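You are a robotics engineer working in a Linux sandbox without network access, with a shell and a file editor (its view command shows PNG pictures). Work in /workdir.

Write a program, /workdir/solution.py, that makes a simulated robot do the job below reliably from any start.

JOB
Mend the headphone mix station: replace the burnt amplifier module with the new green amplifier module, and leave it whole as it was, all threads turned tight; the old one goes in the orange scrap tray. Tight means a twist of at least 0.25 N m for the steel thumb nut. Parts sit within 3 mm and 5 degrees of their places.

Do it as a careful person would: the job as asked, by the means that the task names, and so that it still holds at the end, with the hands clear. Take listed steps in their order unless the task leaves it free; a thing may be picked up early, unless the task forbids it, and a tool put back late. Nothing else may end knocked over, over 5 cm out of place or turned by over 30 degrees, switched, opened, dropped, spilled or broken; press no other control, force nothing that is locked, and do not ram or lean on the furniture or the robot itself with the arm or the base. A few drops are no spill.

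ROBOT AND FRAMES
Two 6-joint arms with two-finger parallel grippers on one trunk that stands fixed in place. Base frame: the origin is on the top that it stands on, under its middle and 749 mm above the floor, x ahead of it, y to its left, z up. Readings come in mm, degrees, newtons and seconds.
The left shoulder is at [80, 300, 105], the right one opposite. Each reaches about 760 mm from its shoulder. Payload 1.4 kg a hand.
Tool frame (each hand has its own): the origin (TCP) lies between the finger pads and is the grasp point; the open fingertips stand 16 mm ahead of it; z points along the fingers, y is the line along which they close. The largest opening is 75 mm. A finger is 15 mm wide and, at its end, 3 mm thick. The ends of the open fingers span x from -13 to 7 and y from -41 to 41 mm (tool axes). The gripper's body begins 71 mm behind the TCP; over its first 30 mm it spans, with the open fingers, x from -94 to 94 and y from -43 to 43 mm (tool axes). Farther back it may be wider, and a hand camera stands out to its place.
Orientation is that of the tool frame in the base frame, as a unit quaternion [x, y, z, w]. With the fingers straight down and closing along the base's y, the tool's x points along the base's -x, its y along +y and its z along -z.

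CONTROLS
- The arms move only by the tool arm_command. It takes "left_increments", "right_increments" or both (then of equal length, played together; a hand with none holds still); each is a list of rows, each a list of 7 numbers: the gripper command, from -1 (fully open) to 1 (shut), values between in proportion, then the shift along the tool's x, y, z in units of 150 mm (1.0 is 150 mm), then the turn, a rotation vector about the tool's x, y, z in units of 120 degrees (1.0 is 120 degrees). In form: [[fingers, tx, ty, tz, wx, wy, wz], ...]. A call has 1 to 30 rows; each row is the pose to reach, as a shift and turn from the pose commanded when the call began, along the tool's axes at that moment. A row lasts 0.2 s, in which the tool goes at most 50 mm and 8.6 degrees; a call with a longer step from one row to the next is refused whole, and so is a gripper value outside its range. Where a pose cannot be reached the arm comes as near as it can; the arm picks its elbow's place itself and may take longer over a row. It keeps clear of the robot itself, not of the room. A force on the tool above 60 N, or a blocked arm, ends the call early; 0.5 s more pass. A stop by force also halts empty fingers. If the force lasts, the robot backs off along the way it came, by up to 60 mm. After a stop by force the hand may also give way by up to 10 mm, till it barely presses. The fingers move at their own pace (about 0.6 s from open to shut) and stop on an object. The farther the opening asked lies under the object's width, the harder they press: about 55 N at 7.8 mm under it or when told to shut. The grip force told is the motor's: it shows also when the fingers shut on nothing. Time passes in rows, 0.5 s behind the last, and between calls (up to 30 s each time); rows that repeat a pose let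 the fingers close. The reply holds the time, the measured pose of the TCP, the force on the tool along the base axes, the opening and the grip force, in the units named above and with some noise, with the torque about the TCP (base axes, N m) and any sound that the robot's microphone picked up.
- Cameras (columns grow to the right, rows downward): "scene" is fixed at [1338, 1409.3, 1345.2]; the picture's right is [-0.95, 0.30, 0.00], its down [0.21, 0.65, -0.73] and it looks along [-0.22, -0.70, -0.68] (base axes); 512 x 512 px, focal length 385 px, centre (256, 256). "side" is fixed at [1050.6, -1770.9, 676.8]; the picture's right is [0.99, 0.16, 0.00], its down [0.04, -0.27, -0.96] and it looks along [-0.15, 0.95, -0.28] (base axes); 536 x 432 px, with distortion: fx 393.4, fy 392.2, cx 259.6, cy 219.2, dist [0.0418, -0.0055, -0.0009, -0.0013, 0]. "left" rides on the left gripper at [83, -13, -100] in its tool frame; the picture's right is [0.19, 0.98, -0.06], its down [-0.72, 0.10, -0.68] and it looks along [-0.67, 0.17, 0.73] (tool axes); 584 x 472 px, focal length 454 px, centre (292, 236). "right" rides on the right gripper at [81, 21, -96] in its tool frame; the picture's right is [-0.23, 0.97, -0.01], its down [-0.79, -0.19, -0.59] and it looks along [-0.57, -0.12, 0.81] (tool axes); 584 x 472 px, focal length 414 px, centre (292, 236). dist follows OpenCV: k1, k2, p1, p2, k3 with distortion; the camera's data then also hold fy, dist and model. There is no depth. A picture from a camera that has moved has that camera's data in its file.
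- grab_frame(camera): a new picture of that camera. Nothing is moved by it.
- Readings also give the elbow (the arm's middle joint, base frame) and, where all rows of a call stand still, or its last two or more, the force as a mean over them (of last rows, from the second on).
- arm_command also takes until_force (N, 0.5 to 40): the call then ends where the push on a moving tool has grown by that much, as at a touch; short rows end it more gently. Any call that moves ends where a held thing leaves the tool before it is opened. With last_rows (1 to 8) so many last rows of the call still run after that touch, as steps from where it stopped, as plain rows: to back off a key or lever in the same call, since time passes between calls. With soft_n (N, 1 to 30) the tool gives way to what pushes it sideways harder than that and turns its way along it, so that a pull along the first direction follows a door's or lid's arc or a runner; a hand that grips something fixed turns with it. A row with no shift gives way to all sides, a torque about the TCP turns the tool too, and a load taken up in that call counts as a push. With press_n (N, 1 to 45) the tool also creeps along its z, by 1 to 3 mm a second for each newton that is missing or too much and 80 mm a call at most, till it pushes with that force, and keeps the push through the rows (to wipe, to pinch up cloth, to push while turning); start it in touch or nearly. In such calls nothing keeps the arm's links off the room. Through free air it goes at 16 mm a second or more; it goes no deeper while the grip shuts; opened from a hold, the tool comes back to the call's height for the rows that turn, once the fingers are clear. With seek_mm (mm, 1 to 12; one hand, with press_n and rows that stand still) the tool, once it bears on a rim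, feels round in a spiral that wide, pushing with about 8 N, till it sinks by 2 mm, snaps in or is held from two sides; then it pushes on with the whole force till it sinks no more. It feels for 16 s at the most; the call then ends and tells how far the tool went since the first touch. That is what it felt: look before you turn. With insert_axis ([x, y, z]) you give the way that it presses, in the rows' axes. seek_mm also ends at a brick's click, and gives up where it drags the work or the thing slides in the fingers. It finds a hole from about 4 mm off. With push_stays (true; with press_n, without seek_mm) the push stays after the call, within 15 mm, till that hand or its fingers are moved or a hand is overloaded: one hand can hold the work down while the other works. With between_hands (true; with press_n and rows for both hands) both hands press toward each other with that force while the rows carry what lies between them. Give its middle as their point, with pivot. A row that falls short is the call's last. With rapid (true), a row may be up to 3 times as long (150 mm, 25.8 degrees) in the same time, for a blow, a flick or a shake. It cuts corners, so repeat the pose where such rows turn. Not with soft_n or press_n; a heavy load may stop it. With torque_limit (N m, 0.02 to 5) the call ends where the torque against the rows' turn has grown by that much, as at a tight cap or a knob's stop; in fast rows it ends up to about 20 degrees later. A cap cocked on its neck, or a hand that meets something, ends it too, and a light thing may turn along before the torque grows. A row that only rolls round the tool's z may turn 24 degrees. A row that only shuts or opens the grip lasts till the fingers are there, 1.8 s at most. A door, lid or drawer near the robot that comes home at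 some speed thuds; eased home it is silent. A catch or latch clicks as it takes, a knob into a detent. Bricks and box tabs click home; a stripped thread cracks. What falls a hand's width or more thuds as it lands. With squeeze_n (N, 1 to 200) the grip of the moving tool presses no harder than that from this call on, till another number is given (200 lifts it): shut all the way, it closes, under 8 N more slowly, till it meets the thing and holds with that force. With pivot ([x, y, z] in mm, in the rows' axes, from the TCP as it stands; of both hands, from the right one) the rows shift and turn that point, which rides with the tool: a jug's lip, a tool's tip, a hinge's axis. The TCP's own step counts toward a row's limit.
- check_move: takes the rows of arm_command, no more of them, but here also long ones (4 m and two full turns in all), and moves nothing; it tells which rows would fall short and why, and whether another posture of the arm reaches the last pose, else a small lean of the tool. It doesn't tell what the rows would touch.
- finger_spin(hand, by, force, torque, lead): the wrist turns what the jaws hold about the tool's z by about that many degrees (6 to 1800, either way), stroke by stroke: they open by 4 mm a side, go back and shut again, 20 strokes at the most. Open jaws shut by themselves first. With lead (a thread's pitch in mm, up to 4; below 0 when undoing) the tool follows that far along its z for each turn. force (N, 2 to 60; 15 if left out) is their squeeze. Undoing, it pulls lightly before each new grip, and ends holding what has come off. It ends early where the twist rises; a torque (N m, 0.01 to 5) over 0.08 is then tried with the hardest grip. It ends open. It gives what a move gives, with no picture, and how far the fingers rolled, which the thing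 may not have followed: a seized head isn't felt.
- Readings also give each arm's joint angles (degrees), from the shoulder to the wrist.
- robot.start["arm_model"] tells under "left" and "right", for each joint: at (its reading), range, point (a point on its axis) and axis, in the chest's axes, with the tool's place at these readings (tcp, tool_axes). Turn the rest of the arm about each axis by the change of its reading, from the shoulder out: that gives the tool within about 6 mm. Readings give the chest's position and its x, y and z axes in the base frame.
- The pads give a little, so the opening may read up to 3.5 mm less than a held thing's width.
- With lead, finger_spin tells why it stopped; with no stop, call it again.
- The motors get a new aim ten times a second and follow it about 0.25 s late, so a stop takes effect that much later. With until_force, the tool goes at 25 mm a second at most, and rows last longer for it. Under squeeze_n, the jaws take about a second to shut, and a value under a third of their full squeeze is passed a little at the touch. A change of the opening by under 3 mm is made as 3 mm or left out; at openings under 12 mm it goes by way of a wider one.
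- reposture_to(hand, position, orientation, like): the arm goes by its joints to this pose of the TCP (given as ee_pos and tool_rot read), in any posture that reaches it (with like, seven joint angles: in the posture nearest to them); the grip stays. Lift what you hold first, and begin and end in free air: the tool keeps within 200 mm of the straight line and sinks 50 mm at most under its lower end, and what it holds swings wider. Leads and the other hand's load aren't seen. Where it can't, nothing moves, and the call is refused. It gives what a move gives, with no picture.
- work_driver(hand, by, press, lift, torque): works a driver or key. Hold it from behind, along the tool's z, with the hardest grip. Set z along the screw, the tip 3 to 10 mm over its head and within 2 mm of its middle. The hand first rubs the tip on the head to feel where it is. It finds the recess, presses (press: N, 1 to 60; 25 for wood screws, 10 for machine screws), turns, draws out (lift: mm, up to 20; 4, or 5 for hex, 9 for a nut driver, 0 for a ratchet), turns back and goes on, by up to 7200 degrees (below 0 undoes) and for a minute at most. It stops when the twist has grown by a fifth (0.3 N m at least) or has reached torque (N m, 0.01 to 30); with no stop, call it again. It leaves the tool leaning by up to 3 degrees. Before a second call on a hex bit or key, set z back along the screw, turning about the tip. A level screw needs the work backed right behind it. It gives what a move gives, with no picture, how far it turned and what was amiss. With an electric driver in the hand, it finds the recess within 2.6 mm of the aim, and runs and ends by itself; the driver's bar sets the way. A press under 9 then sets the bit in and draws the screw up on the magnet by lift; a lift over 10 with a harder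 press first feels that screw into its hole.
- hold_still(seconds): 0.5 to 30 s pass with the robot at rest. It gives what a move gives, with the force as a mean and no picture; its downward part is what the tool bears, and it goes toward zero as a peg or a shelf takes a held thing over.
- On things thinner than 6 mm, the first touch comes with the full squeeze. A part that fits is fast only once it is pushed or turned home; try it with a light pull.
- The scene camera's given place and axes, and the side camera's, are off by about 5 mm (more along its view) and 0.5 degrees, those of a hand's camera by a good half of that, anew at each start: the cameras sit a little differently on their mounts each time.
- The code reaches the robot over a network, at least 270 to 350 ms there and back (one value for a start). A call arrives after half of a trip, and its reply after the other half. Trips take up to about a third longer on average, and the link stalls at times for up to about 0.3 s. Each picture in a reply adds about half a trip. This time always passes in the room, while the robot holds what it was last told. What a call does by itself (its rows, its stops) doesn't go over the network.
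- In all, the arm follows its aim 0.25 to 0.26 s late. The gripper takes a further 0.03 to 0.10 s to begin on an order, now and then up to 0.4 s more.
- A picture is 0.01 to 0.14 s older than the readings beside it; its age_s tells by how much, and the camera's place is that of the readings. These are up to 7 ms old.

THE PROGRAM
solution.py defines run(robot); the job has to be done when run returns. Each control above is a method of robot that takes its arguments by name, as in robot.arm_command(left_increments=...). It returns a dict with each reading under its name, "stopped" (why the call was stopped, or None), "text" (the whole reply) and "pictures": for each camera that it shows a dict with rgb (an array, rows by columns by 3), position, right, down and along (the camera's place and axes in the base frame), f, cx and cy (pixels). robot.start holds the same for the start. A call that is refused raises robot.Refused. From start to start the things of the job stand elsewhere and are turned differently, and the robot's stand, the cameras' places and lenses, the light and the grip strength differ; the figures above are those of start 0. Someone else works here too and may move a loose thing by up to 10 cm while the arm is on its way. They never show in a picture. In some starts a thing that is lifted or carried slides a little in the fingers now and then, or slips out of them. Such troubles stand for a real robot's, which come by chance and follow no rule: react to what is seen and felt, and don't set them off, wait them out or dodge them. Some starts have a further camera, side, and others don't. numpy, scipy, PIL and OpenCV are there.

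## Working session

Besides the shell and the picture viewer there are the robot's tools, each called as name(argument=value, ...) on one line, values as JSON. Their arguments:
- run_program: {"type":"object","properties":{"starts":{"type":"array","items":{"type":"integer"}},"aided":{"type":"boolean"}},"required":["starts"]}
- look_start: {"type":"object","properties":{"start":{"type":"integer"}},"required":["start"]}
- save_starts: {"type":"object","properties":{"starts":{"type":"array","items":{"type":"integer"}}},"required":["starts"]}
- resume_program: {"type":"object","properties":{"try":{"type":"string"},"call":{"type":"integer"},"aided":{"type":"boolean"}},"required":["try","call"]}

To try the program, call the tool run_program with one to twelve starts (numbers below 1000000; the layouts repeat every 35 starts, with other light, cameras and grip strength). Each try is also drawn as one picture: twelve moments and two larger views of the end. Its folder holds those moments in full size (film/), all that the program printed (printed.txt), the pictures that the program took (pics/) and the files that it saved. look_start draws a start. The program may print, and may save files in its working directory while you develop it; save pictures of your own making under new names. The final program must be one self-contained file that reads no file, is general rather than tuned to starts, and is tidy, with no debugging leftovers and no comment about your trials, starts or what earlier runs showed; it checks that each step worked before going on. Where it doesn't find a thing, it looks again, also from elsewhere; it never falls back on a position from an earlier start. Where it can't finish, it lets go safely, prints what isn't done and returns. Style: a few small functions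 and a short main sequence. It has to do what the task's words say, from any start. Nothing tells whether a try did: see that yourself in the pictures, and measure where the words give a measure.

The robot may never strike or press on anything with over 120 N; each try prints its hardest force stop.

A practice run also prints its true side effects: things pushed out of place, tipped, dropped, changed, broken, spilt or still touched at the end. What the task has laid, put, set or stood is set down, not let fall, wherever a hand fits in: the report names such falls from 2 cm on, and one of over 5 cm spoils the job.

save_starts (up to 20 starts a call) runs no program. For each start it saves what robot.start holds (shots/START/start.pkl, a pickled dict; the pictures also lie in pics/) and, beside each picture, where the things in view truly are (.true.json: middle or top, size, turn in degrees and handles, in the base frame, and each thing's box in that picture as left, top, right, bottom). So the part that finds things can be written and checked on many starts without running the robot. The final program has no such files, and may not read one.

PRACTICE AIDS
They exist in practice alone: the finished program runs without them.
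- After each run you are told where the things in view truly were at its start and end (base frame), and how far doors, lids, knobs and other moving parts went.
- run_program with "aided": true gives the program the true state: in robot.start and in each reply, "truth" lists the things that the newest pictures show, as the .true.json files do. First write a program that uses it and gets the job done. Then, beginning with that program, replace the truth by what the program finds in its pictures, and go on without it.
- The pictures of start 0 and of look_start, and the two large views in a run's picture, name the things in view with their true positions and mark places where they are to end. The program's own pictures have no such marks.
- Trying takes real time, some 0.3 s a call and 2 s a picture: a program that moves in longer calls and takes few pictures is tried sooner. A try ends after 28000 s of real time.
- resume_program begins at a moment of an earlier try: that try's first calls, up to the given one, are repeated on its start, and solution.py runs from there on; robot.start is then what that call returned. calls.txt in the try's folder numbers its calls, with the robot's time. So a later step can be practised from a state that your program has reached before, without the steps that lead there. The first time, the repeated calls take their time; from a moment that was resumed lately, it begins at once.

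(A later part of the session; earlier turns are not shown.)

View /workdir/v/a.png

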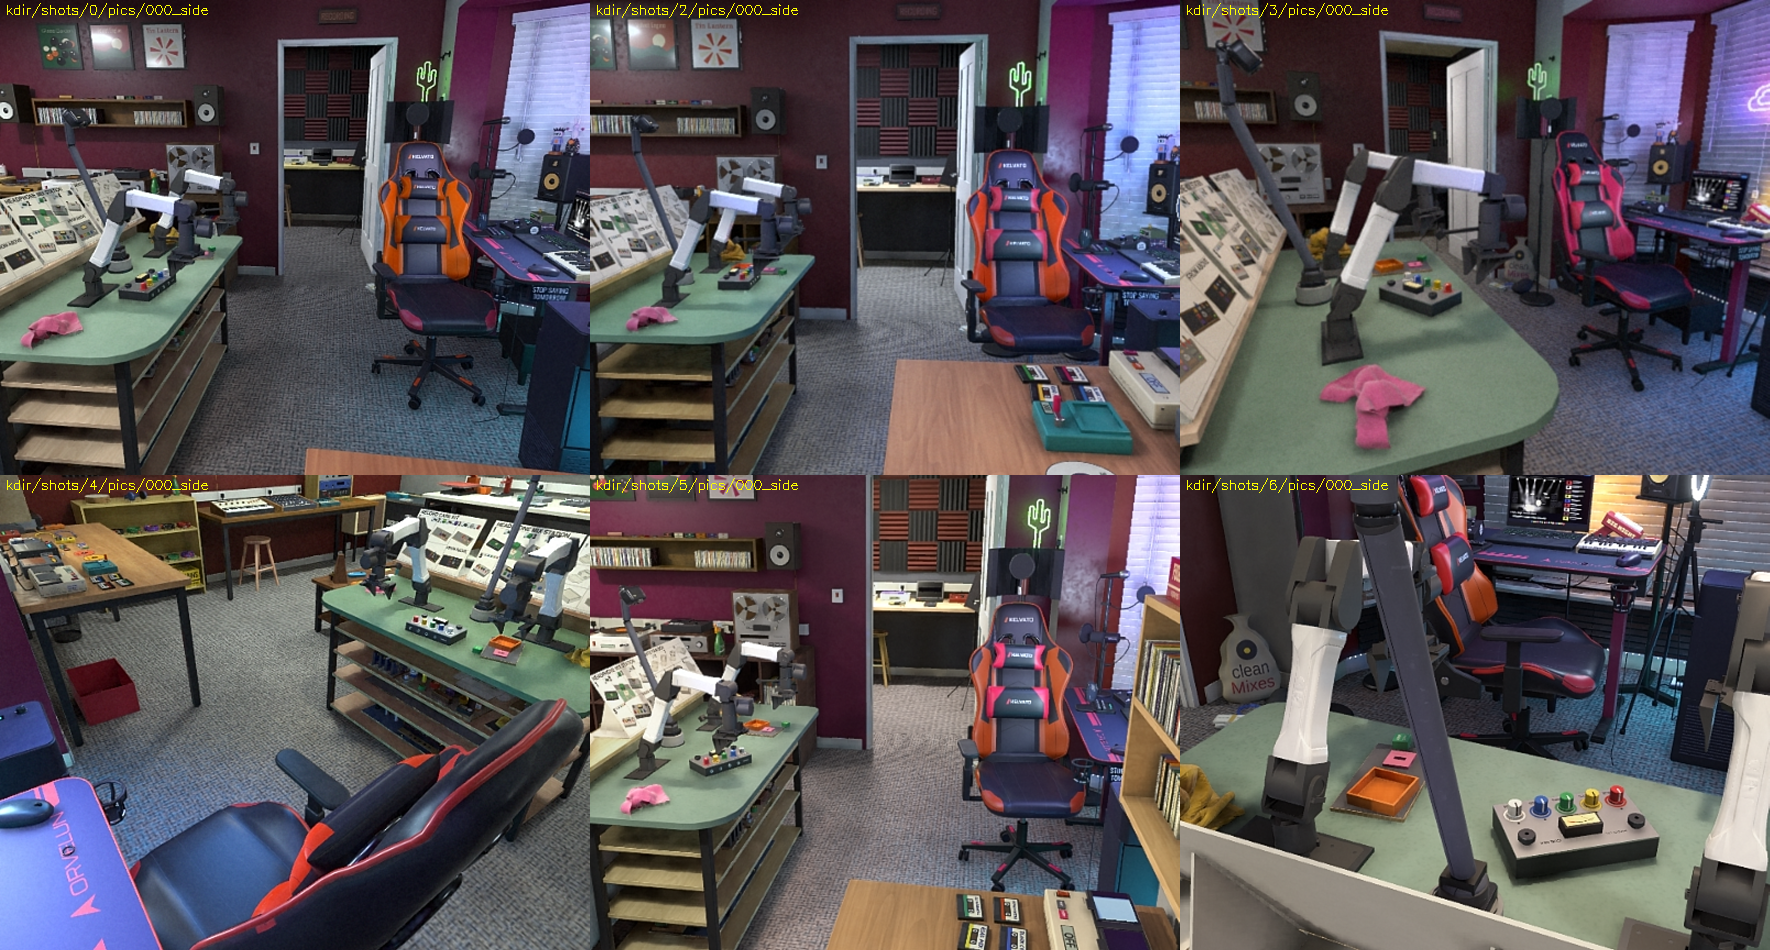

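```bash
cd /workdir && ls && wc -l src/*.py && cat src/a_geometry.py src/b_vision.py
```

```text
__pycache__
build.py
cal.py
cal2.py
cal3.py
dev.py
devlib.py
err.py
fing.py
geo.py
lab.py
lag.py
m.py
mont.py
pics
plan_test.py
runs
shots
sol.py
solution.py
src
start0
stiff.py
t1.py
tab.py
tab2.py
v
vis.py
  128 src/a_geometry.py
  205 src/b_vision.py
   59 src/c_parts.py
   58 src/d_calibration.py
  197 src/e_arm.py
  136 src/f_bench.py
  783 total
"""Replaces the amplifier module of the headphone mix station.

The hand cameras match edge models of the parts; the same sightings calibrate
both arms.  Units are mm, degrees and newtons, and poses are 4 x 4 matrices.
"""
import itertools

import cv2
import numpy as np
from scipy.spatial.transform import Rotation

# ------------------------------------------------------------------ poses


def pose(rotation=np.eye(3), position=(0, 0, 0)):
    T = np.eye(4)
    T[:3, :3], T[:3, 3] = rotation, position
    return T


def shift(x=0.0, y=0.0, z=0.0):
    return pose(position=(x, y, z))


def turn(axis, degrees):
    """Rotation about x, y or z (0, 1, 2); takes an array of angles as well."""
    a = np.radians(degrees)
    i, j = (axis + 1) % 3, (axis + 2) % 3
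    T = np.zeros(np.shape(a) + (4, 4)) + np.eye(4)
    T[..., i, i] = T[..., j, j] = np.cos(a)
    T[..., j, i], T[..., i, j] = np.sin(a), -np.sin(a)
    return T


def level(x, y, z, yaw):
    return shift(x, y, z) @ turn(2, yaw)


def yaw_of(T):
    return np.degrees(np.arctan2(T[1, 0] - T[0, 1], T[0, 0] + T[1, 1]))


def tilt_of(T):
    return np.degrees(np.arccos(np.clip(T[2, 2], -1, 1)))


def wrap(degrees, period=360):
    return (degrees + period / 2) % period - period / 2


def inv(T):
    return pose(T[:3, :3].T, -T[:3, :3].T @ T[:3, 3])


def apply(T, points):
    return np.asarray(points, float) @ T[:3, :3].T + T[:3, 3]


def exp6(x):
    """Pose from a shift and a rotation vector."""
    return pose(cv2.Rodrigues(np.radians(np.asarray(x[3:], float)))[0], x[:3])


def log6(T):
    return np.r_[T[:3, 3], np.degrees(Rotation.from_matrix(T[:3, :3]).as_rotvec())]


def norm(v):
    return np.linalg.norm(v, axis=-1)


DOWN = turn(1, 180)

# ------------------------------------------------------------------ the arms' geometry

SHOULDER = {"left": np.array([60., 300, 105]), "right": np.array([60., -300, 105])}
LINKS = [(0, 0, 0), (20, 0, 0), (0, 0, 264), (-60, 0, 245), (0, 0, 74), (0, 0, 0)]
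AXES = [2, 1, 1, 1, 0, 2]
WRIST_TO_TOOL = shift(44, 0, 166.27)
LOWER = np.array([-148, -88, 2, -88, -88, -118.])
UPPER = np.array([173, 118, 175, 88, 88, 118.])
STIFFNESS = np.array([80, 80, 80, 10, 10, 10.])  # N m per radian
TIP = 15.8  # the fingertips ahead of the TCP


def frames(side, q):
    """The six link frames and the tool's frame, for one posture or many."""
    T, out = shift(*SHOULDER[side]), []
    for k, (link, axis) in enumerate(zip(LINKS, AXES)):
        T = T @ shift(*link) @ turn(axis, q[..., k])
        out.append(T)
    return out + [T @ WRIST_TO_TOOL]


def forward(side, q):
    return frames(side, q)[-1]


def inverse(side, T):
    """Joint angles for one tool pose or many; NaN where it is out of reach."""
    x, y, z = np.moveaxis((T @ inv(WRIST_TO_TOOL))[..., :3, 3] - SHOULDER[side], -1, 0)
    swing = np.degrees(np.arctan2(y, x))
    R = turn(2, -swing) @ T
    pitch = np.arctan2(R[..., 0, 2], R[..., 2, 2]) % (2 * np.pi)
    r, z = np.hypot(x, y) - 20 - 74 * np.sin(pitch), z - 74 * np.cos(pitch)
    upper, fore = 264, np.hypot(60, 245)
    with np.errstate(invalid="ignore"):
        bend = np.arccos((r * r + z * z - upper ** 2 - fore ** 2) / (2 * upper * fore))
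    lift = np.arctan2(r, z) - np.arctan2(fore * np.sin(bend), upper + fore * np.cos(bend))
    elbow = bend + np.arctan2(60, 245)
    return np.degrees(np.stack([np.radians(swing), lift, elbow, pitch - lift - elbow,
                                -np.arcsin(R[..., 1, 2].clip(-1, 1)), np.arctan2(R[..., 1, 0], R[..., 1, 1])], -1))


def slack(q):
    """Degrees left to the nearest joint limit or to a stretched elbow."""
    room = np.minimum(q - LOWER, UPPER - q)
    room[..., 2] -= 28
    return np.nan_to_num(room.min(-1), nan=-99)


def jacobian(side, q, point):
    """Motion of a point of the tool (m, radians) per radian of each joint."""
    F = frames(side, q)
    axes = np.array([T[:3, a] for T, a in zip(F, AXES)])
    return np.c_[np.cross(axes, [point - T[:3, 3] for T in F[:6]]) / 1000, axes].T


# ------------------------------------------------------------------ pictures and edge models
# An edge model is a function of the eye's position (in the part's frame).  It returns rows of
# [point, direction out across the edge, tangent, colour contrast across the edge].

MIX = np.array([[.333, .333, .333], [1.2, -1.2, 0], [.5, .5, -1]], np.float32)
ANY = np.zeros(3)
COARSE, MARGIN = 3, 80


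def log_colour(rgb):
    """Brightness and two colour differences, all but free of the lighting."""
    return np.log(np.asarray(rgb, np.float32) + 20) @ MIX.T


def contrast(inside, outside):
    d = log_colour(outside) - log_colour(inside)
    return d / norm(d)


def line(a, b, out, colour=ANY, n=8):
    a, b = np.array(a, float), np.array(b, float)
    t = (np.arange(n) + .5) / n
    return np.c_[a + t[:, None] * (b - a), np.tile(np.r_[out, (b - a) / norm(b - a), colour], (n, 1))]


def circle(centre, radius, colour=ANY, n=24):
    a = (np.arange(n) + .5) * 2 * np.pi / n
    out = np.c_[np.cos(a), np.sin(a), 0 * a]
    return np.c_[centre + radius * out, out, -out[:, 1], out[:, 0], 0 * a, np.tile(colour, (n, 1))]


def rectangle(centre, length, width, colour=ANY, step=5):
    corners = np.add(centre, np.array([[-1, -1, 0], [1, -1, 0], [1, 1, 0], [-1, 1, 0]]) * (length / 2, width / 2, 0))
    outs = [(0, -1, 0), (1, 0, 0), (0, 1, 0), (-1, 0, 0)]
    return np.vstack([line(corners[i], corners[(i + 1) % 4], outs[i], colour, int((length, width)[i % 2] / step) + 1)
                      for i in range(4)])


def flanks(eye, centre, radius, low, high, colour=ANY, n=4):
    """The two outlines of an upright cylinder."""
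    d = eye[:2] - centre[:2]
    half = np.arccos(min(radius / (norm(d) + 1e-9), 1))
    outs = [np.array([np.cos(a), np.sin(a), 0]) for a in np.arctan2(d[1], d[0]) + np.array([half, -half])]
    return np.vstack([line(centre + radius * o + (0, 0, low), centre + radius * o + (0, 0, high), o, colour, n)
                      for o in outs])


def facing(edges, eye, sign=1):
    """The edges on the side towards the eye, or with sign -1 on the far side."""
    return edges[sign * ((eye - edges[:, :3]) * edges[:, 3:6]).sum(1) > 0]


def unhidden(edges, eye, cylinders=(), boxes=()):
    """Drops the edges behind upright cylinders (x, y, radius, low, high) or boxes (low, high)."""
    P = edges[:, :3] + .6 * edges[:, 3:6]
    D = np.where(np.abs(eye - P) < 1e-9, 1e-9, eye - P)
    hidden = np.zeros(len(P), bool)
    for x, y, radius, low, high in cylinders:
        q = P[:, :2] - (x, y)
        a, b = (D[:, :2] ** 2).sum(1), (q * D[:, :2]).sum(1)
        root = np.sqrt(np.maximum(b * b - a * ((q * q).sum(1) - radius ** 2), 0))
        t0, t1 = (low - P[:, 2]) / D[:, 2], (high - P[:, 2]) / D[:, 2]
        enter = np.maximum((-b - root) / a, np.minimum(t0, t1))
        hidden |= np.minimum((root - b) / a, np.maximum(t0, t1)) > np.maximum(enter, 0) + 1e-3
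    for low, high in boxes:
        t0, t1 = (np.array(low) - P) / D, (np.array(high) - P) / D
        hidden |= np.maximum(t0, t1).min(1) > np.maximum(np.minimum(t0, t1).max(1), 0) + 1e-3
    return edges[~hidden]


def camera_pose(picture):
    u, _, vt = np.linalg.svd(np.array([picture["right"], picture["down"], picture["along"]]).T)
    return pose(u @ vt, picture["position"])


def sample(image, uv):
    uv = uv.astype(np.float32)
    return cv2.remap(image, uv[..., 0], uv[..., 1], cv2.INTER_LINEAR, borderMode=cv2.BORDER_REPLICATE)


class Match:
    """A fitted pose, the share and number of edge points that agree, and the fit's information."""

    def __init__(self, T, share=0.0, count=0, information=None):
        self.T, self.share, self.count, self.information = T, share, count, information


class View:
    """A picture and its camera's pose; parts are fitted in the frame that this pose is given in."""

    def __init__(self, picture, camera):
        self.rgb, self.f, self.camera = picture["rgb"], picture["f"], camera
        self.centre = np.array([picture["cx"], picture["cy"]]) - .5
        self.soft = cv2.GaussianBlur(self.rgb.astype(np.float32), (0, 0), .7)
        self.covered = np.zeros(self.rgb.shape[:2], np.uint8)
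        self.size = np.array(self.covered.shape[::-1])
        self.gradients, self.responses = None, {}

    def pixel(self, Q):
        return Q[..., :2] / np.maximum(Q[..., 2:], 1) * self.f + self.centre

    def project(self, points):
        return self.pixel(apply(inv(self.camera), points))

    def on_plane(self, uv, height):
        """Where the rays of these pixels meet a level plane."""
        rays = np.c_[(np.reshape(uv, (-1, 2)) - self.centre) / self.f, np.ones(np.size(uv) // 2)] @ self.camera[:3, :3].T
        return self.camera[:3, 3] + rays * (height - self.camera[2, 3]) / np.minimum(rays[:, 2:], -1e-3)

    def cover(self, points):
        """Marks the outline of these points as hiding what lies behind it."""
        Q = apply(inv(self.camera), points)
        if Q[:, 2].max() > 10:
            hull = cv2.convexHull(self.pixel(np.maximum(Q, (-1e9, -1e9, 5))).round().astype(np.int32))
            cv2.fillConvexPoly(self.covered, hull, 1)
            cv2.polylines(self.covered, [hull], True, 1, 8)

    def shows(self, uv):
        inside = ((uv > 3) & (uv < self.size - 4)).all(1)
        u, v = np.where(inside[:, None], uv, 0).round().astype(int).T
        return inside & (self.covered[v, u] == 0)

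    def outline(self, model, C):
        """The model's edges for a pose in the camera's frame, with their pixels and normals."""
        edges = model(inv(C)[:3, 3])
        Q = apply(C, edges[:, :3])
        edges, Q = edges[Q[:, 2] > 20], Q[Q[:, 2] > 20]
        uv = self.pixel(Q)
        out, along = (self.pixel(Q + .1 * edges[:, k:k + 3] @ C[:3, :3].T) - uv for k in (3, 6))
        normals = along[:, ::-1] * (1, -1) / (norm(along)[:, None] + 1e-12)
        return edges, uv, normals * np.where((normals * out).sum(1) < 0, -1, 1)[:, None]

    def edge_offsets(self, uv, normals, colours, reach):
        """How far along each normal the nearest fitting edge lies, and its strength."""
        steps = np.arange(-reach - 2, reach + 3.0)
        spots = uv[:, None] + steps[:, None] * normals[:, None]
        rgb = sum(sample(self.soft, spots + k * (normals[:, ::-1] * (-1, 1))[:, None]) for k in (-1, 0, 1)) / 3
        profile = log_colour(rgb)
        change, steps = profile[:, 2:] - profile[:, :-2], steps[1:-1]
        rise = np.where(colours.any(1)[:, None], np.einsum("nkc,nc->nk", change, colours), norm(change))
        rise *= rise > .45 * norm(change)
        peaks = rise * (rise >= np.roll(rise, 1, 1)) * (rise > np.roll(rise, -1, 1))
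        peaks[:, [0, -1]] = 0
        worth = np.minimum(peaks, .25 + .2 * peaks) * np.exp(-.5 * (steps / (.7 * reach)) ** 2)
        n, k = np.arange(len(uv)), worth.argmax(1).clip(2, len(steps) - 3)
        plain = rgb[:, 2:] - rgb[:, :-2]
        near = np.einsum("nkc,nc->nk", plain[n[:, None], k[:, None] + np.arange(-2, 3)], plain[n, k])
        m = near[:, 1:4].argmax(1)
        a, b, c = near[n, m], near[n, m + 1], near[n, m + 2]
        return steps[k] + m - 1 + np.clip(.5 * (a - c) / np.minimum(a - 2 * b + c, -1e-6), -.5, .5), peaks[n, k]

    def fit(self, model, T, sigma, reaches=(10, 6, 4, 3, 3), prior=None):
        """Fits a part's pose; sigma is the room around the prior, along the part's own axes."""
        C, expected = inv(self.camera) @ T, inv(self.camera) @ (T if prior is None else prior)
        stiffness = np.diag(1 / np.square(sigma))
        for reach in reaches:
            edges, uv, normals = self.outline(model, C)
            seen = self.shows(uv)
            if seen.sum() < 8:
                return Match(T)
            edges, uv, normals = edges[seen], uv[seen], normals[seen]
            offsets, strength = self.edge_offsets(uv, normals, edges[:, 9:], reach)
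            goal = (uv * normals).sum(1) + offsets
            for cut in (1.3 * reach, .65 * reach, .43 * reach):
                Q = apply(C, edges[:, :3])
                miss = goal - (self.pixel(Q) * normals).sum(1)
                pull = np.c_[normals, -(normals * Q[:, :2]).sum(1) / Q[:, 2]] * self.f / Q[:, 2:] @ C[:3, :3]
                J = np.c_[pull, np.radians(np.cross(edges[:, :3], pull))]
                weight = np.clip((strength - .03) / .12, 0, 1) * np.clip(1 - (miss / cut) ** 2, 0, 1) ** 2
                information = J.T @ (J * weight[:, None]) + stiffness
                C = C @ exp6(np.linalg.solve(information, J.T @ (weight * miss) - stiffness @ log6(inv(expected) @ C)))
        good = (np.abs(miss) < 1) & (strength > .05)
        return Match(self.camera @ C, good.mean(), good.sum(), information)

    def response(self, direction, *colour):
        """Coarse map of how well the picture shows an edge of this direction and contrast."""
        if self.gradients is None:
            small = cv2.resize(log_colour(self.soft), None, fx=1 / COARSE, fy=1 / COARSE, interpolation=cv2.INTER_AREA)
            small = cv2.GaussianBlur(small, (0, 0), .6)
            clear = cv2.resize(self.covered, small.shape[1::-1], interpolation=cv2.INTER_NEAREST)[..., None] == 0
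            self.gradients = [cv2.Sobel(small, -1, 1 - k, k, ksize=1) * clear for k in (0, 1)]
        if (direction, colour) not in self.responses:
            (gx, gy), (c, s) = self.gradients, np.float32([np.cos(direction * np.pi / 8), np.sin(direction * np.pi / 8)])
            across, along = gx * c + gy * s, gx * s - gy * c
            power, stray = (np.einsum("ijc,ijc->ij", g, g) for g in (across, along))
            fitting = np.maximum(across @ np.float32(colour), 0) ** 2 if any(colour) else power
            self.responses[direction, colour] = np.pad(fitting / (power + 2 * stray + .02), MARGIN)
        return self.responses[direction, colour]

    def slide(self, model, T, reach):
        """Slides a model up to reach pixels over the picture; gives the best score and pose."""
        m, C = min(int(reach / COARSE), MARGIN // 2), inv(self.camera) @ T
        edges, uv, normals = self.outline(model, C)
        cells = ((uv + .5) / COARSE - .5).round().astype(int)
        directions = (np.arctan2(normals[:, 1], normals[:, 0]) * 8 / np.pi).round().astype(int) % 16
        near = ((cells >= -m) & (cells < self.size // COARSE + m)).all(1)
        score = np.zeros((2 * m + 1, 2 * m + 1), np.float32)
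        for (u, v), direction, colour in zip((cells[near] + MARGIN).tolist(), directions[near].tolist(), edges[near, 9:].tolist()):
            score += self.response(direction, *colour)[v - m:v + m + 1, u - m:u + m + 1]
        dv, du = (np.array(np.unravel_index(score.argmax(), score.shape)) - m) * COARSE / self.f
        if C[2, 3] > 40:
            return score.max(), self.camera @ shift(du * C[2, 3], dv * C[2, 3]) @ C
        return score.max(), T
```

```bash
cd /workdir && cat src/c_parts.py src/d_calibration.py src/e_arm.py
```

```text
# ------------------------------------------------------------------ the parts
# The station's frame lies in the middle of the faceplate's top, x along the knobs, y towards the meter.

PLATE_TOP = 43  # over the table
GREY, BLACK, CREAM = (150, 140, 145), (30, 30, 30), (240, 200, 140)
KNOB_COLOURS = {"red": (200, 30, 40), "yellow": (235, 185, 30), "green": (30, 140, 60),
                "blue": (25, 70, 170), "white": (235, 225, 225)}
SHAFTS = {name: np.array([42. * (k - 2), -32, 0]) for k, name in enumerate(KNOB_COLOURS)}
STUDS = [np.array([x, 34., 0]) for x in (-86, 86)]
METER = ((-29.9, 11.1, 0), (29.9, 40.9, 19.5))


def finger_edges(width):
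    def model(eye):
        edges = []
        for s in (-1, 1):
            tip, knee, root, back, heel, front = (np.array([x, s * (width / 2 + y), z]) for x, y, z in (
                (6.6, 2.94, 14.4), (6.73, 7.53, -12.55), (7.2, 25, -55.3), (-6.7, 0, 14.4), (-40, 1.1, -30), (6.6, 0, 14.4)))
            edges += [line(tip + .08 * (knee - tip), knee + .1 * (tip - knee), (0, s, 0), n=12),
                      line(knee + .08 * (root - knee), root + .2 * (knee - root), (0, s, 0), n=14),
                      line(front + (0, .8 * s, .3), front + (0, 2 * s, .3), (0, 0, 1), n=2)]
            if s * eye[1] < width / 2 - 4:
                edges += [line(back + .1 * (heel - back), heel, (0, -s, 0), n=16),
                          line(front + .15 * (back - front), back + .2 * (front - back), (0, -s, 0), n=5)]
        return np.vstack(edges)
    return model


def finger_hulls(width):
    """Convex pieces of the fingers and their slide, in the tool's frame."""
    cuts = [(15.5, -7, 3), (-12.5, -26, 7.6), (-56, -50, 26), (-90, -50, 27)]
    hulls = [[(x, s * (width / 2 + y), z) for z, back, thick in pair for x in (7, back) for y in (0, thick)]
             for s in (-1, 1) for pair in zip(cuts, cuts[1:])]
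    return hulls + [list(itertools.product((7, -60), (-70, 70), (-62, -100)))]


def plate_edges(knobs=(), nuts=()):
    """The faceplate with the knobs and nuts that are on it."""
    fixed = [rectangle((0, 0, 0), 219.3, 129.5, step=5.5),
             rectangle((0, 26, 20), 52.3, 22.3, contrast(CREAM, (60, 50, 50)), 4),
             rectangle((0, 26, 0), 60, 30, contrast(BLACK, GREY), 4.5)]
    for name, at in SHAFTS.items():
        fixed += [circle(at, 17, contrast(KNOB_COLOURS[name], GREY), 32), circle(at, 14, contrast(GREY, KNOB_COLOURS[name]), 20),
                  circle(at + (0, 21.5, 0), 1.75, contrast(BLACK, GREY), 6)]
    fixed = np.vstack(fixed)
    solids = [(*SHAFTS[name][:2], r, 0, top) for name in knobs for r, top in ((9, 21), (11.5, 4))]
    solids += [(*STUDS[k][:2], 11.5, 6, 14) for k in nuts]

    def model(eye):
        edges = [fixed]
        for name in knobs:
            edges += [flanks(eye, SHAFTS[name], 10.55, 6, 19), facing(circle(SHAFTS[name] + (0, 0, 22.3), 10.3), eye, -1)]
        for k in nuts:
            top = STUDS[k] + (0, 0, 14.7)
            edges += [facing(circle(top, 12.2), eye, -1), circle(top, 3, contrast((10, 10, 10), (70, 65, 70)), 8)]
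        return unhidden(np.vstack(edges), eye, solids, [METER])
    return model


# ------------------------------------------------------------------ calibration


class Calibration:
    """Kalman filter over each arm's joint offsets, play and tool error, and the landmarks' poses."""

    ARM_SIGMA = np.r_[1.5, 1.2, 1.5, 2.5, 2, 2.5, [.14] * 6, .8, .6, .8, .3, .3, .6]
    PLACE = {"left": np.arange(18), "right": np.arange(18, 36), "station": np.arange(36, 40), "tray": np.arange(40, 44)}

    def __init__(self):
        self.x = np.zeros(44)
        self.P = np.diag(np.r_[self.ARM_SIGMA, self.ARM_SIGMA, [50.] * 8] ** 2)

    def tool(self, side, q, x=None):
        """The tool's true pose at these joint readings."""
        x = (self.x if x is None else x)[self.PLACE[side]]
        return forward(side, q + x[:6] + x[6:12]) @ exp6(x[12:])

    def joints(self, side, T):
        """The joint readings at which the tool truly has this pose."""
        x = self.x[self.PLACE[side]]
        return inverse(side, T @ inv(exp6(x[12:]))) - x[:6] - x[6:12]

    def landmark(self, name):
        return level(*self.x[self.PLACE[name]])

    def loosen(self, name, sigma, T=None):
        """The landmark may have moved by this much (x, y, z, yaw), and lies near T if that is given."""
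        k = self.PLACE[name]
        self.P[k, k] += np.square(sigma)
        if T is not None:
            self.x[k] = *T[:3, 3], yaw_of(T)

    def moved(self, side, travel):
        """Joints that turn lose what was known of their play, and the offsets drift with the posture."""
        offsets, play = self.PLACE[side][:6], self.PLACE[side][6:12]
        keep = np.ones(44)
        keep[play] = .5 * np.exp(-np.abs(travel) / 20) + .5 * np.exp(-np.abs(travel) / 1)
        self.x, self.P = self.x * keep, self.P * np.outer(keep, keep)
        self.P[play, play] += (1 - keep[play] ** 2) * self.ARM_SIGMA[6:12] ** 2
        self.P[offsets, offsets] += 1e-4 * np.abs(travel)

    def update(self, side, q, name, in_tool, information):
        """Takes in a landmark's pose as it was seen from the tool."""
        def miss(x):
            return log6(inv(self.tool(side, q, x) @ in_tool) @ level(*x[self.PLACE[name]]))
        noise = np.linalg.inv(information) + np.diag(np.square([.1, .1, .15, .08, .08, .06]))
        x, H = self.x, np.zeros((6, 44))
        for _ in range(2):
            error = miss(x)
            for k in np.r_[self.PLACE[side], self.PLACE[name]]:
                H[:, k] = (miss(x + .01 * np.eye(44)[k]) - error) / .01
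            gain = self.P @ H.T @ np.linalg.inv(H @ self.P @ H.T + noise)
            x = self.x - gain @ (error + H @ (self.x - x))
        self.x, self.P = x, self.P - gain @ H @ self.P
        self.P = (self.P + self.P.T) / 2


# ------------------------------------------------------------------ the arms


class Trouble(Exception):
    """A step did not work."""


class Dropped(Trouble):
    """The held part has left the fingers."""


class Arm:
    """One arm, driven by its joints so that their friction and softness can be allowed for."""

    def __init__(self, robot, side, calibration):
        self.robot, self.side, self.calibration = robot, side, calibration
        self.other, self.q, self.load = None, None, None
        self.note(robot.start)
        self.command, self.opening = self.q, 75.0
        self.given_mount = inv(forward(side, self.q)) @ camera_pose(robot.start["pictures"][side])
        self.mount = self.given_mount
        # Each joint trails its command by an offset plus a friction band in the direction of travel.
        self.lag = np.c_[np.zeros(6), [.2, .65, .45, .55, .45, .3]]
        self.lag_spread = np.tile(np.diag([.5, .2]) ** 2, (6, 1, 1))

    def note(self, reply):
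        rotation = Rotation.from_quat(reply[self.side + "_tool_rot"]).as_matrix()
        self.note_pose(pose(rotation, reply[self.side + "_ee_pos"]))
        self.width, self.force = reply[self.side + "_width"], np.array(reply[self.side + "_contact_force"])

    def note_pose(self, T):
        q = inverse(self.side, T)
        if self.q is not None and np.abs(q - self.q).max() > .1:
            self.calibration.moved(self.side, q - self.q)
        self.q = q

    @property
    def tool(self):
        return self.calibration.tool(self.side, self.q)

    def joints(self, T):
        return self.calibration.joints(self.side, T)

    def call(self, control, **arguments):
        reply = getattr(self.robot, control)(**arguments)
        self.note(reply)
        self.other.note(reply)
        return reply

    def lose_command(self):
        """After a call that steers by itself, the command is only known to lie near the reading."""
        self.command = self.q + self.lag[:, 0]
        self.lag_spread[:, 0, 0] += .5 ** 2

    def send(self, postures, **options):
        """Commands these postures in turn, with more rows wherever a step is too long for one."""
        path = [self.command]
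        for q in postures:
            step = log6(inv(forward(self.side, path[-1])) @ forward(self.side, q))
            path += list(np.linspace(path[-1], q, int(max(norm(step[:3]) / 40, norm(step[3:]) / 7)) + 2)[1:])
        reply = None
        for k in range(1, len(path), 20):
            origin, units = inv(forward(self.side, path[k - 1])), np.repeat([150, 120], 3)
            rows = [[1 - self.opening / 37.5, *(log6(origin @ forward(self.side, q)) / units).tolist()] for q in path[k:k + 20]]
            reply = self.call("arm_command", **{self.side + "_increments": rows}, **options)
            self.command = path[k:k + 20][-1]
            if reply["stopped"] or "press_n" in options:
                self.lose_command()
                break
        return reply

    def follow(self, waypoints, pace=30, free=True):
        """Moves through joint waypoints, at about pace mm a row, and eases into the last."""
        points = np.array([self.q, *waypoints])
        steps = [log6(inv(a) @ b) for a, b in itertools.pairwise(forward(self.side, points))]
        distance = np.cumsum([0] + [max(norm(s[:3]), 5 * norm(s[3:]), 1e-6) for s in steps])
        t = np.linspace(0, 1, int(1.3 * distance[-1] / pace) + 3)
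        path = np.array([np.interp((t + t * t * (3 - 2 * t)) / 2 * distance[-1], distance, c) for c in points.T]).T
        way = np.sign(np.diff(path, axis=0)) * (np.abs(points - points[0]).max(0) > .04)
        before = self.q
        reply = self.send(path[1:] + self.lag[:, 0] + .9 * self.lag[:, 1] * way)
        if reply["stopped"]:
            raise Trouble(f"the {self.side} arm was stopped: {reply['stopped']}")
        if free:
            self.learn_lag(way[-1], self.q - before, points[-1] - points[-2], np.abs(np.diff(points, axis=0)).sum(0))

    def learn_lag(self, way, moved, last_leg, travel):
        self.lag_spread[:, 0, 0] += 2e-4 * travel.max() + 1e-3
        self.lag_spread[:, 1, 1] += 2e-4
        for k in np.flatnonzero((way != 0) & ((moved * way > -.05) | (np.abs(last_leg) > 1))):
            h, P = np.array([1, way[k]]), self.lag_spread[k]
            surprise = self.command[k] - self.q[k] - h @ self.lag[k]
            if abs(moved[k]) > .12 or surprise * way[k] > 0:
                gain = P @ h / (h @ P @ h + .14 ** 2)
                self.lag[k] += gain * surprise
                self.lag_spread[k] = P - np.outer(gain, h @ P)
        self.lag[:, 1] = self.lag[:, 1].clip(.05, 2.5)

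    def straight(self, T, pace=12, free=True):
        """Moves the tool along a straight line."""
        start = self.tool
        step = log6(inv(start) @ T)
        shares = np.linspace(0, 1, int(max(norm(step[:3]) / 25, norm(step[3:]) / 8)) + 2)[1:]
        waypoints = self.joints(np.array([start @ exp6(share * step) for share in shares]))
        if slack(waypoints).min() < -12 or np.any((waypoints < LOWER - 1.5) | (waypoints > UPPER + 1.5)):
            raise Trouble(f"the {self.side} arm cannot reach")
        self.follow(waypoints, pace, free)

    def settle(self, T, tolerance=.7, tries=6):
        """Corrects the joints that are off until the tool is within the tolerance; gives the miss."""
        for attempt in range(tries + 1):
            error = log6(inv(self.tool) @ T)
            miss = max(norm(error[:2]), .6 * abs(error[2]), .8 * norm(error[3:]))
            if miss < tolerance or attempt == tries:
                return miss
            off = self.joints(T) - self.q
            levers = np.radians(1000 * norm(jacobian(self.side, self.q, T[:3, 3])[:3].T)) + .8
            self.follow([self.q + off * (np.abs(off) * levers > .4 * tolerance)])

    def grip(self, *openings):
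        """Moves the fingers to these openings in turn."""
        self.opening = openings[-1]
        rows = [[1 - opening / 37.5] + [0] * 6 for opening in openings]
        if self.call("arm_command", **{self.side + "_increments": rows})["stopped"]:
            self.lose_command()

    def clasp(self, width):
        """Shuts the fingers by steps on a part of this width; tells whether they hold it."""
        self.grip(*[w for w in width + np.array([4, .5, -3, -6.5]) if 0 < w < self.opening - 3], 0)
        return abs(self.width - width + 1) < 2.5

    def push(self, newtons, about, ahead=0.0, recoil_upright=False):
        """Bends the joints from a posture so that the tool, ahead of its TCP, pushes down (or pulls up).

        With recoil_upright the force leans a little, so that a sudden release sends the tool straight up.
        """
        J = jacobian(self.side, about, apply(forward(self.side, about), (0, 0, ahead)))[:3]
        force = np.linalg.solve(J / STIFFNESS @ J.T, (0, 0, 1)) if recoil_upright else np.array([0, 0, 1.])
        bend = np.degrees(-newtons * force / force[2] @ J / STIFFNESS)
        goal = about + self.lag[:, 0] + bend + np.clip(bend, -self.lag[:, 1], self.lag[:, 1])
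        rows = int(np.abs((goal - self.command) * STIFFNESS).max() / 130) + 1
        return self.send(np.linspace(self.command, goal, rows + 1)[1:])

    def look(self):
        picture = self.robot.grab_frame(camera=self.side)["pictures"][self.side]
        self.note_pose(camera_pose(picture) @ inv(self.given_mount))
        view = View(picture, self.tool @ self.mount)
        for hull in finger_hulls(self.width):
            view.cover(apply(self.tool, hull))
        return view

    def find_camera(self):
        """Finds the camera's true place on the hand from the outlines of the fingers."""
        view = View(self.robot.grab_frame(camera=self.side)["pictures"][self.side], self.given_mount)
        model = finger_edges(self.width)
        match = view.fit(model, view.slide(model, np.eye(4), 30)[1], [3, 3, 3, .05, .05, .05], (10, 8, 5, 3, 3), np.eye(4))
        self.mount = inv(match.T) @ self.given_mount
        return match.share


# Spheres (x, y, z, radius) that fill a finger, the hand and the links.
FINGER = np.array([(x, y, z, r) for z, y, r, xs in (
    (12.5, 1, 3.3, (-4, 3.5)), (4, 2, 3.5, (-10, -3, 3.5)), (-5, 3, 4, (-16, -6, 3)), (-15, 4, 5, (-23, -10, 2)),
    (-28, 7, 8, (-31, -16, 0)), (-46, 11, 12, (-48, -27, -5)), (-60, 13, 14, (-76, -50, -28, -6))) for x in xs])
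HAND = np.array([(x, y, -84, 17) for x in (-78, -45, -10) for y in (-28, 0, 28)]
                + [(-44, 0, z, 31) for z in (-112, -140, -166)] + [(x, 0, -105, 17) for x in (-5, 22, 48)])
LINK_SPHERES = {2: np.array([(-60, 0, z, 35) for z in (80, 140, 195, 245)]), 3: np.array([(-55, 0, 74, 32), (-25, 0, 35, 34)])}


def spheres(arm, q, width=None):
    """Centres and radii of the spheres that fill the arm and what it holds, for one posture or many."""
    width = arm.width if width is None else width
    x = arm.calibration.x[Calibration.PLACE[arm.side]]
    F = frames(arm.side, q + x[:6])
    groups = [(F[6], (FINGER + (0, width / 2, 0, 0)) * (1, s, 1, 1)) for s in (-1, 1)]
    groups += [(F[6], np.vstack([HAND, [*(arm.mount[:3, 3] + (-3, 0, -8)), 26]]))]
    groups += [(F[k], balls) for k, balls in LINK_SPHERES.items()]
    if arm.load is not None:
        groups.append((F[6], arm.load))
    centres = [balls[:, :3] @ np.swapaxes(T[..., :3, :3], -1, -2) + T[..., None, :3, 3] for T, balls in groups]
    return np.concatenate(centres, -2), np.concatenate([balls[:, 3] for _, balls in groups])


def gap_to_boxes(centres, radii, boxes):
    """Least distance from the spheres to boxes (pose of the middle, half sizes)."""
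    gap = np.full(centres.shape[:-2], 999.)
    for T, half in boxes:
        outside = np.abs(apply(inv(T), centres)) - half
        gap = np.minimum(gap, (norm(np.maximum(outside, 0)) + np.minimum(outside.max(-1), 0) - radii).min(-1))
    return gap


def gap_to_spheres(centres, radii, others, other_radii):
    square = (centres ** 2).sum(-1)[..., None] + (others ** 2).sum(-1) - 2 * centres @ others.T
    return (np.sqrt(np.maximum(square, 0)) - radii[:, None] - other_radii).min((-1, -2))
```

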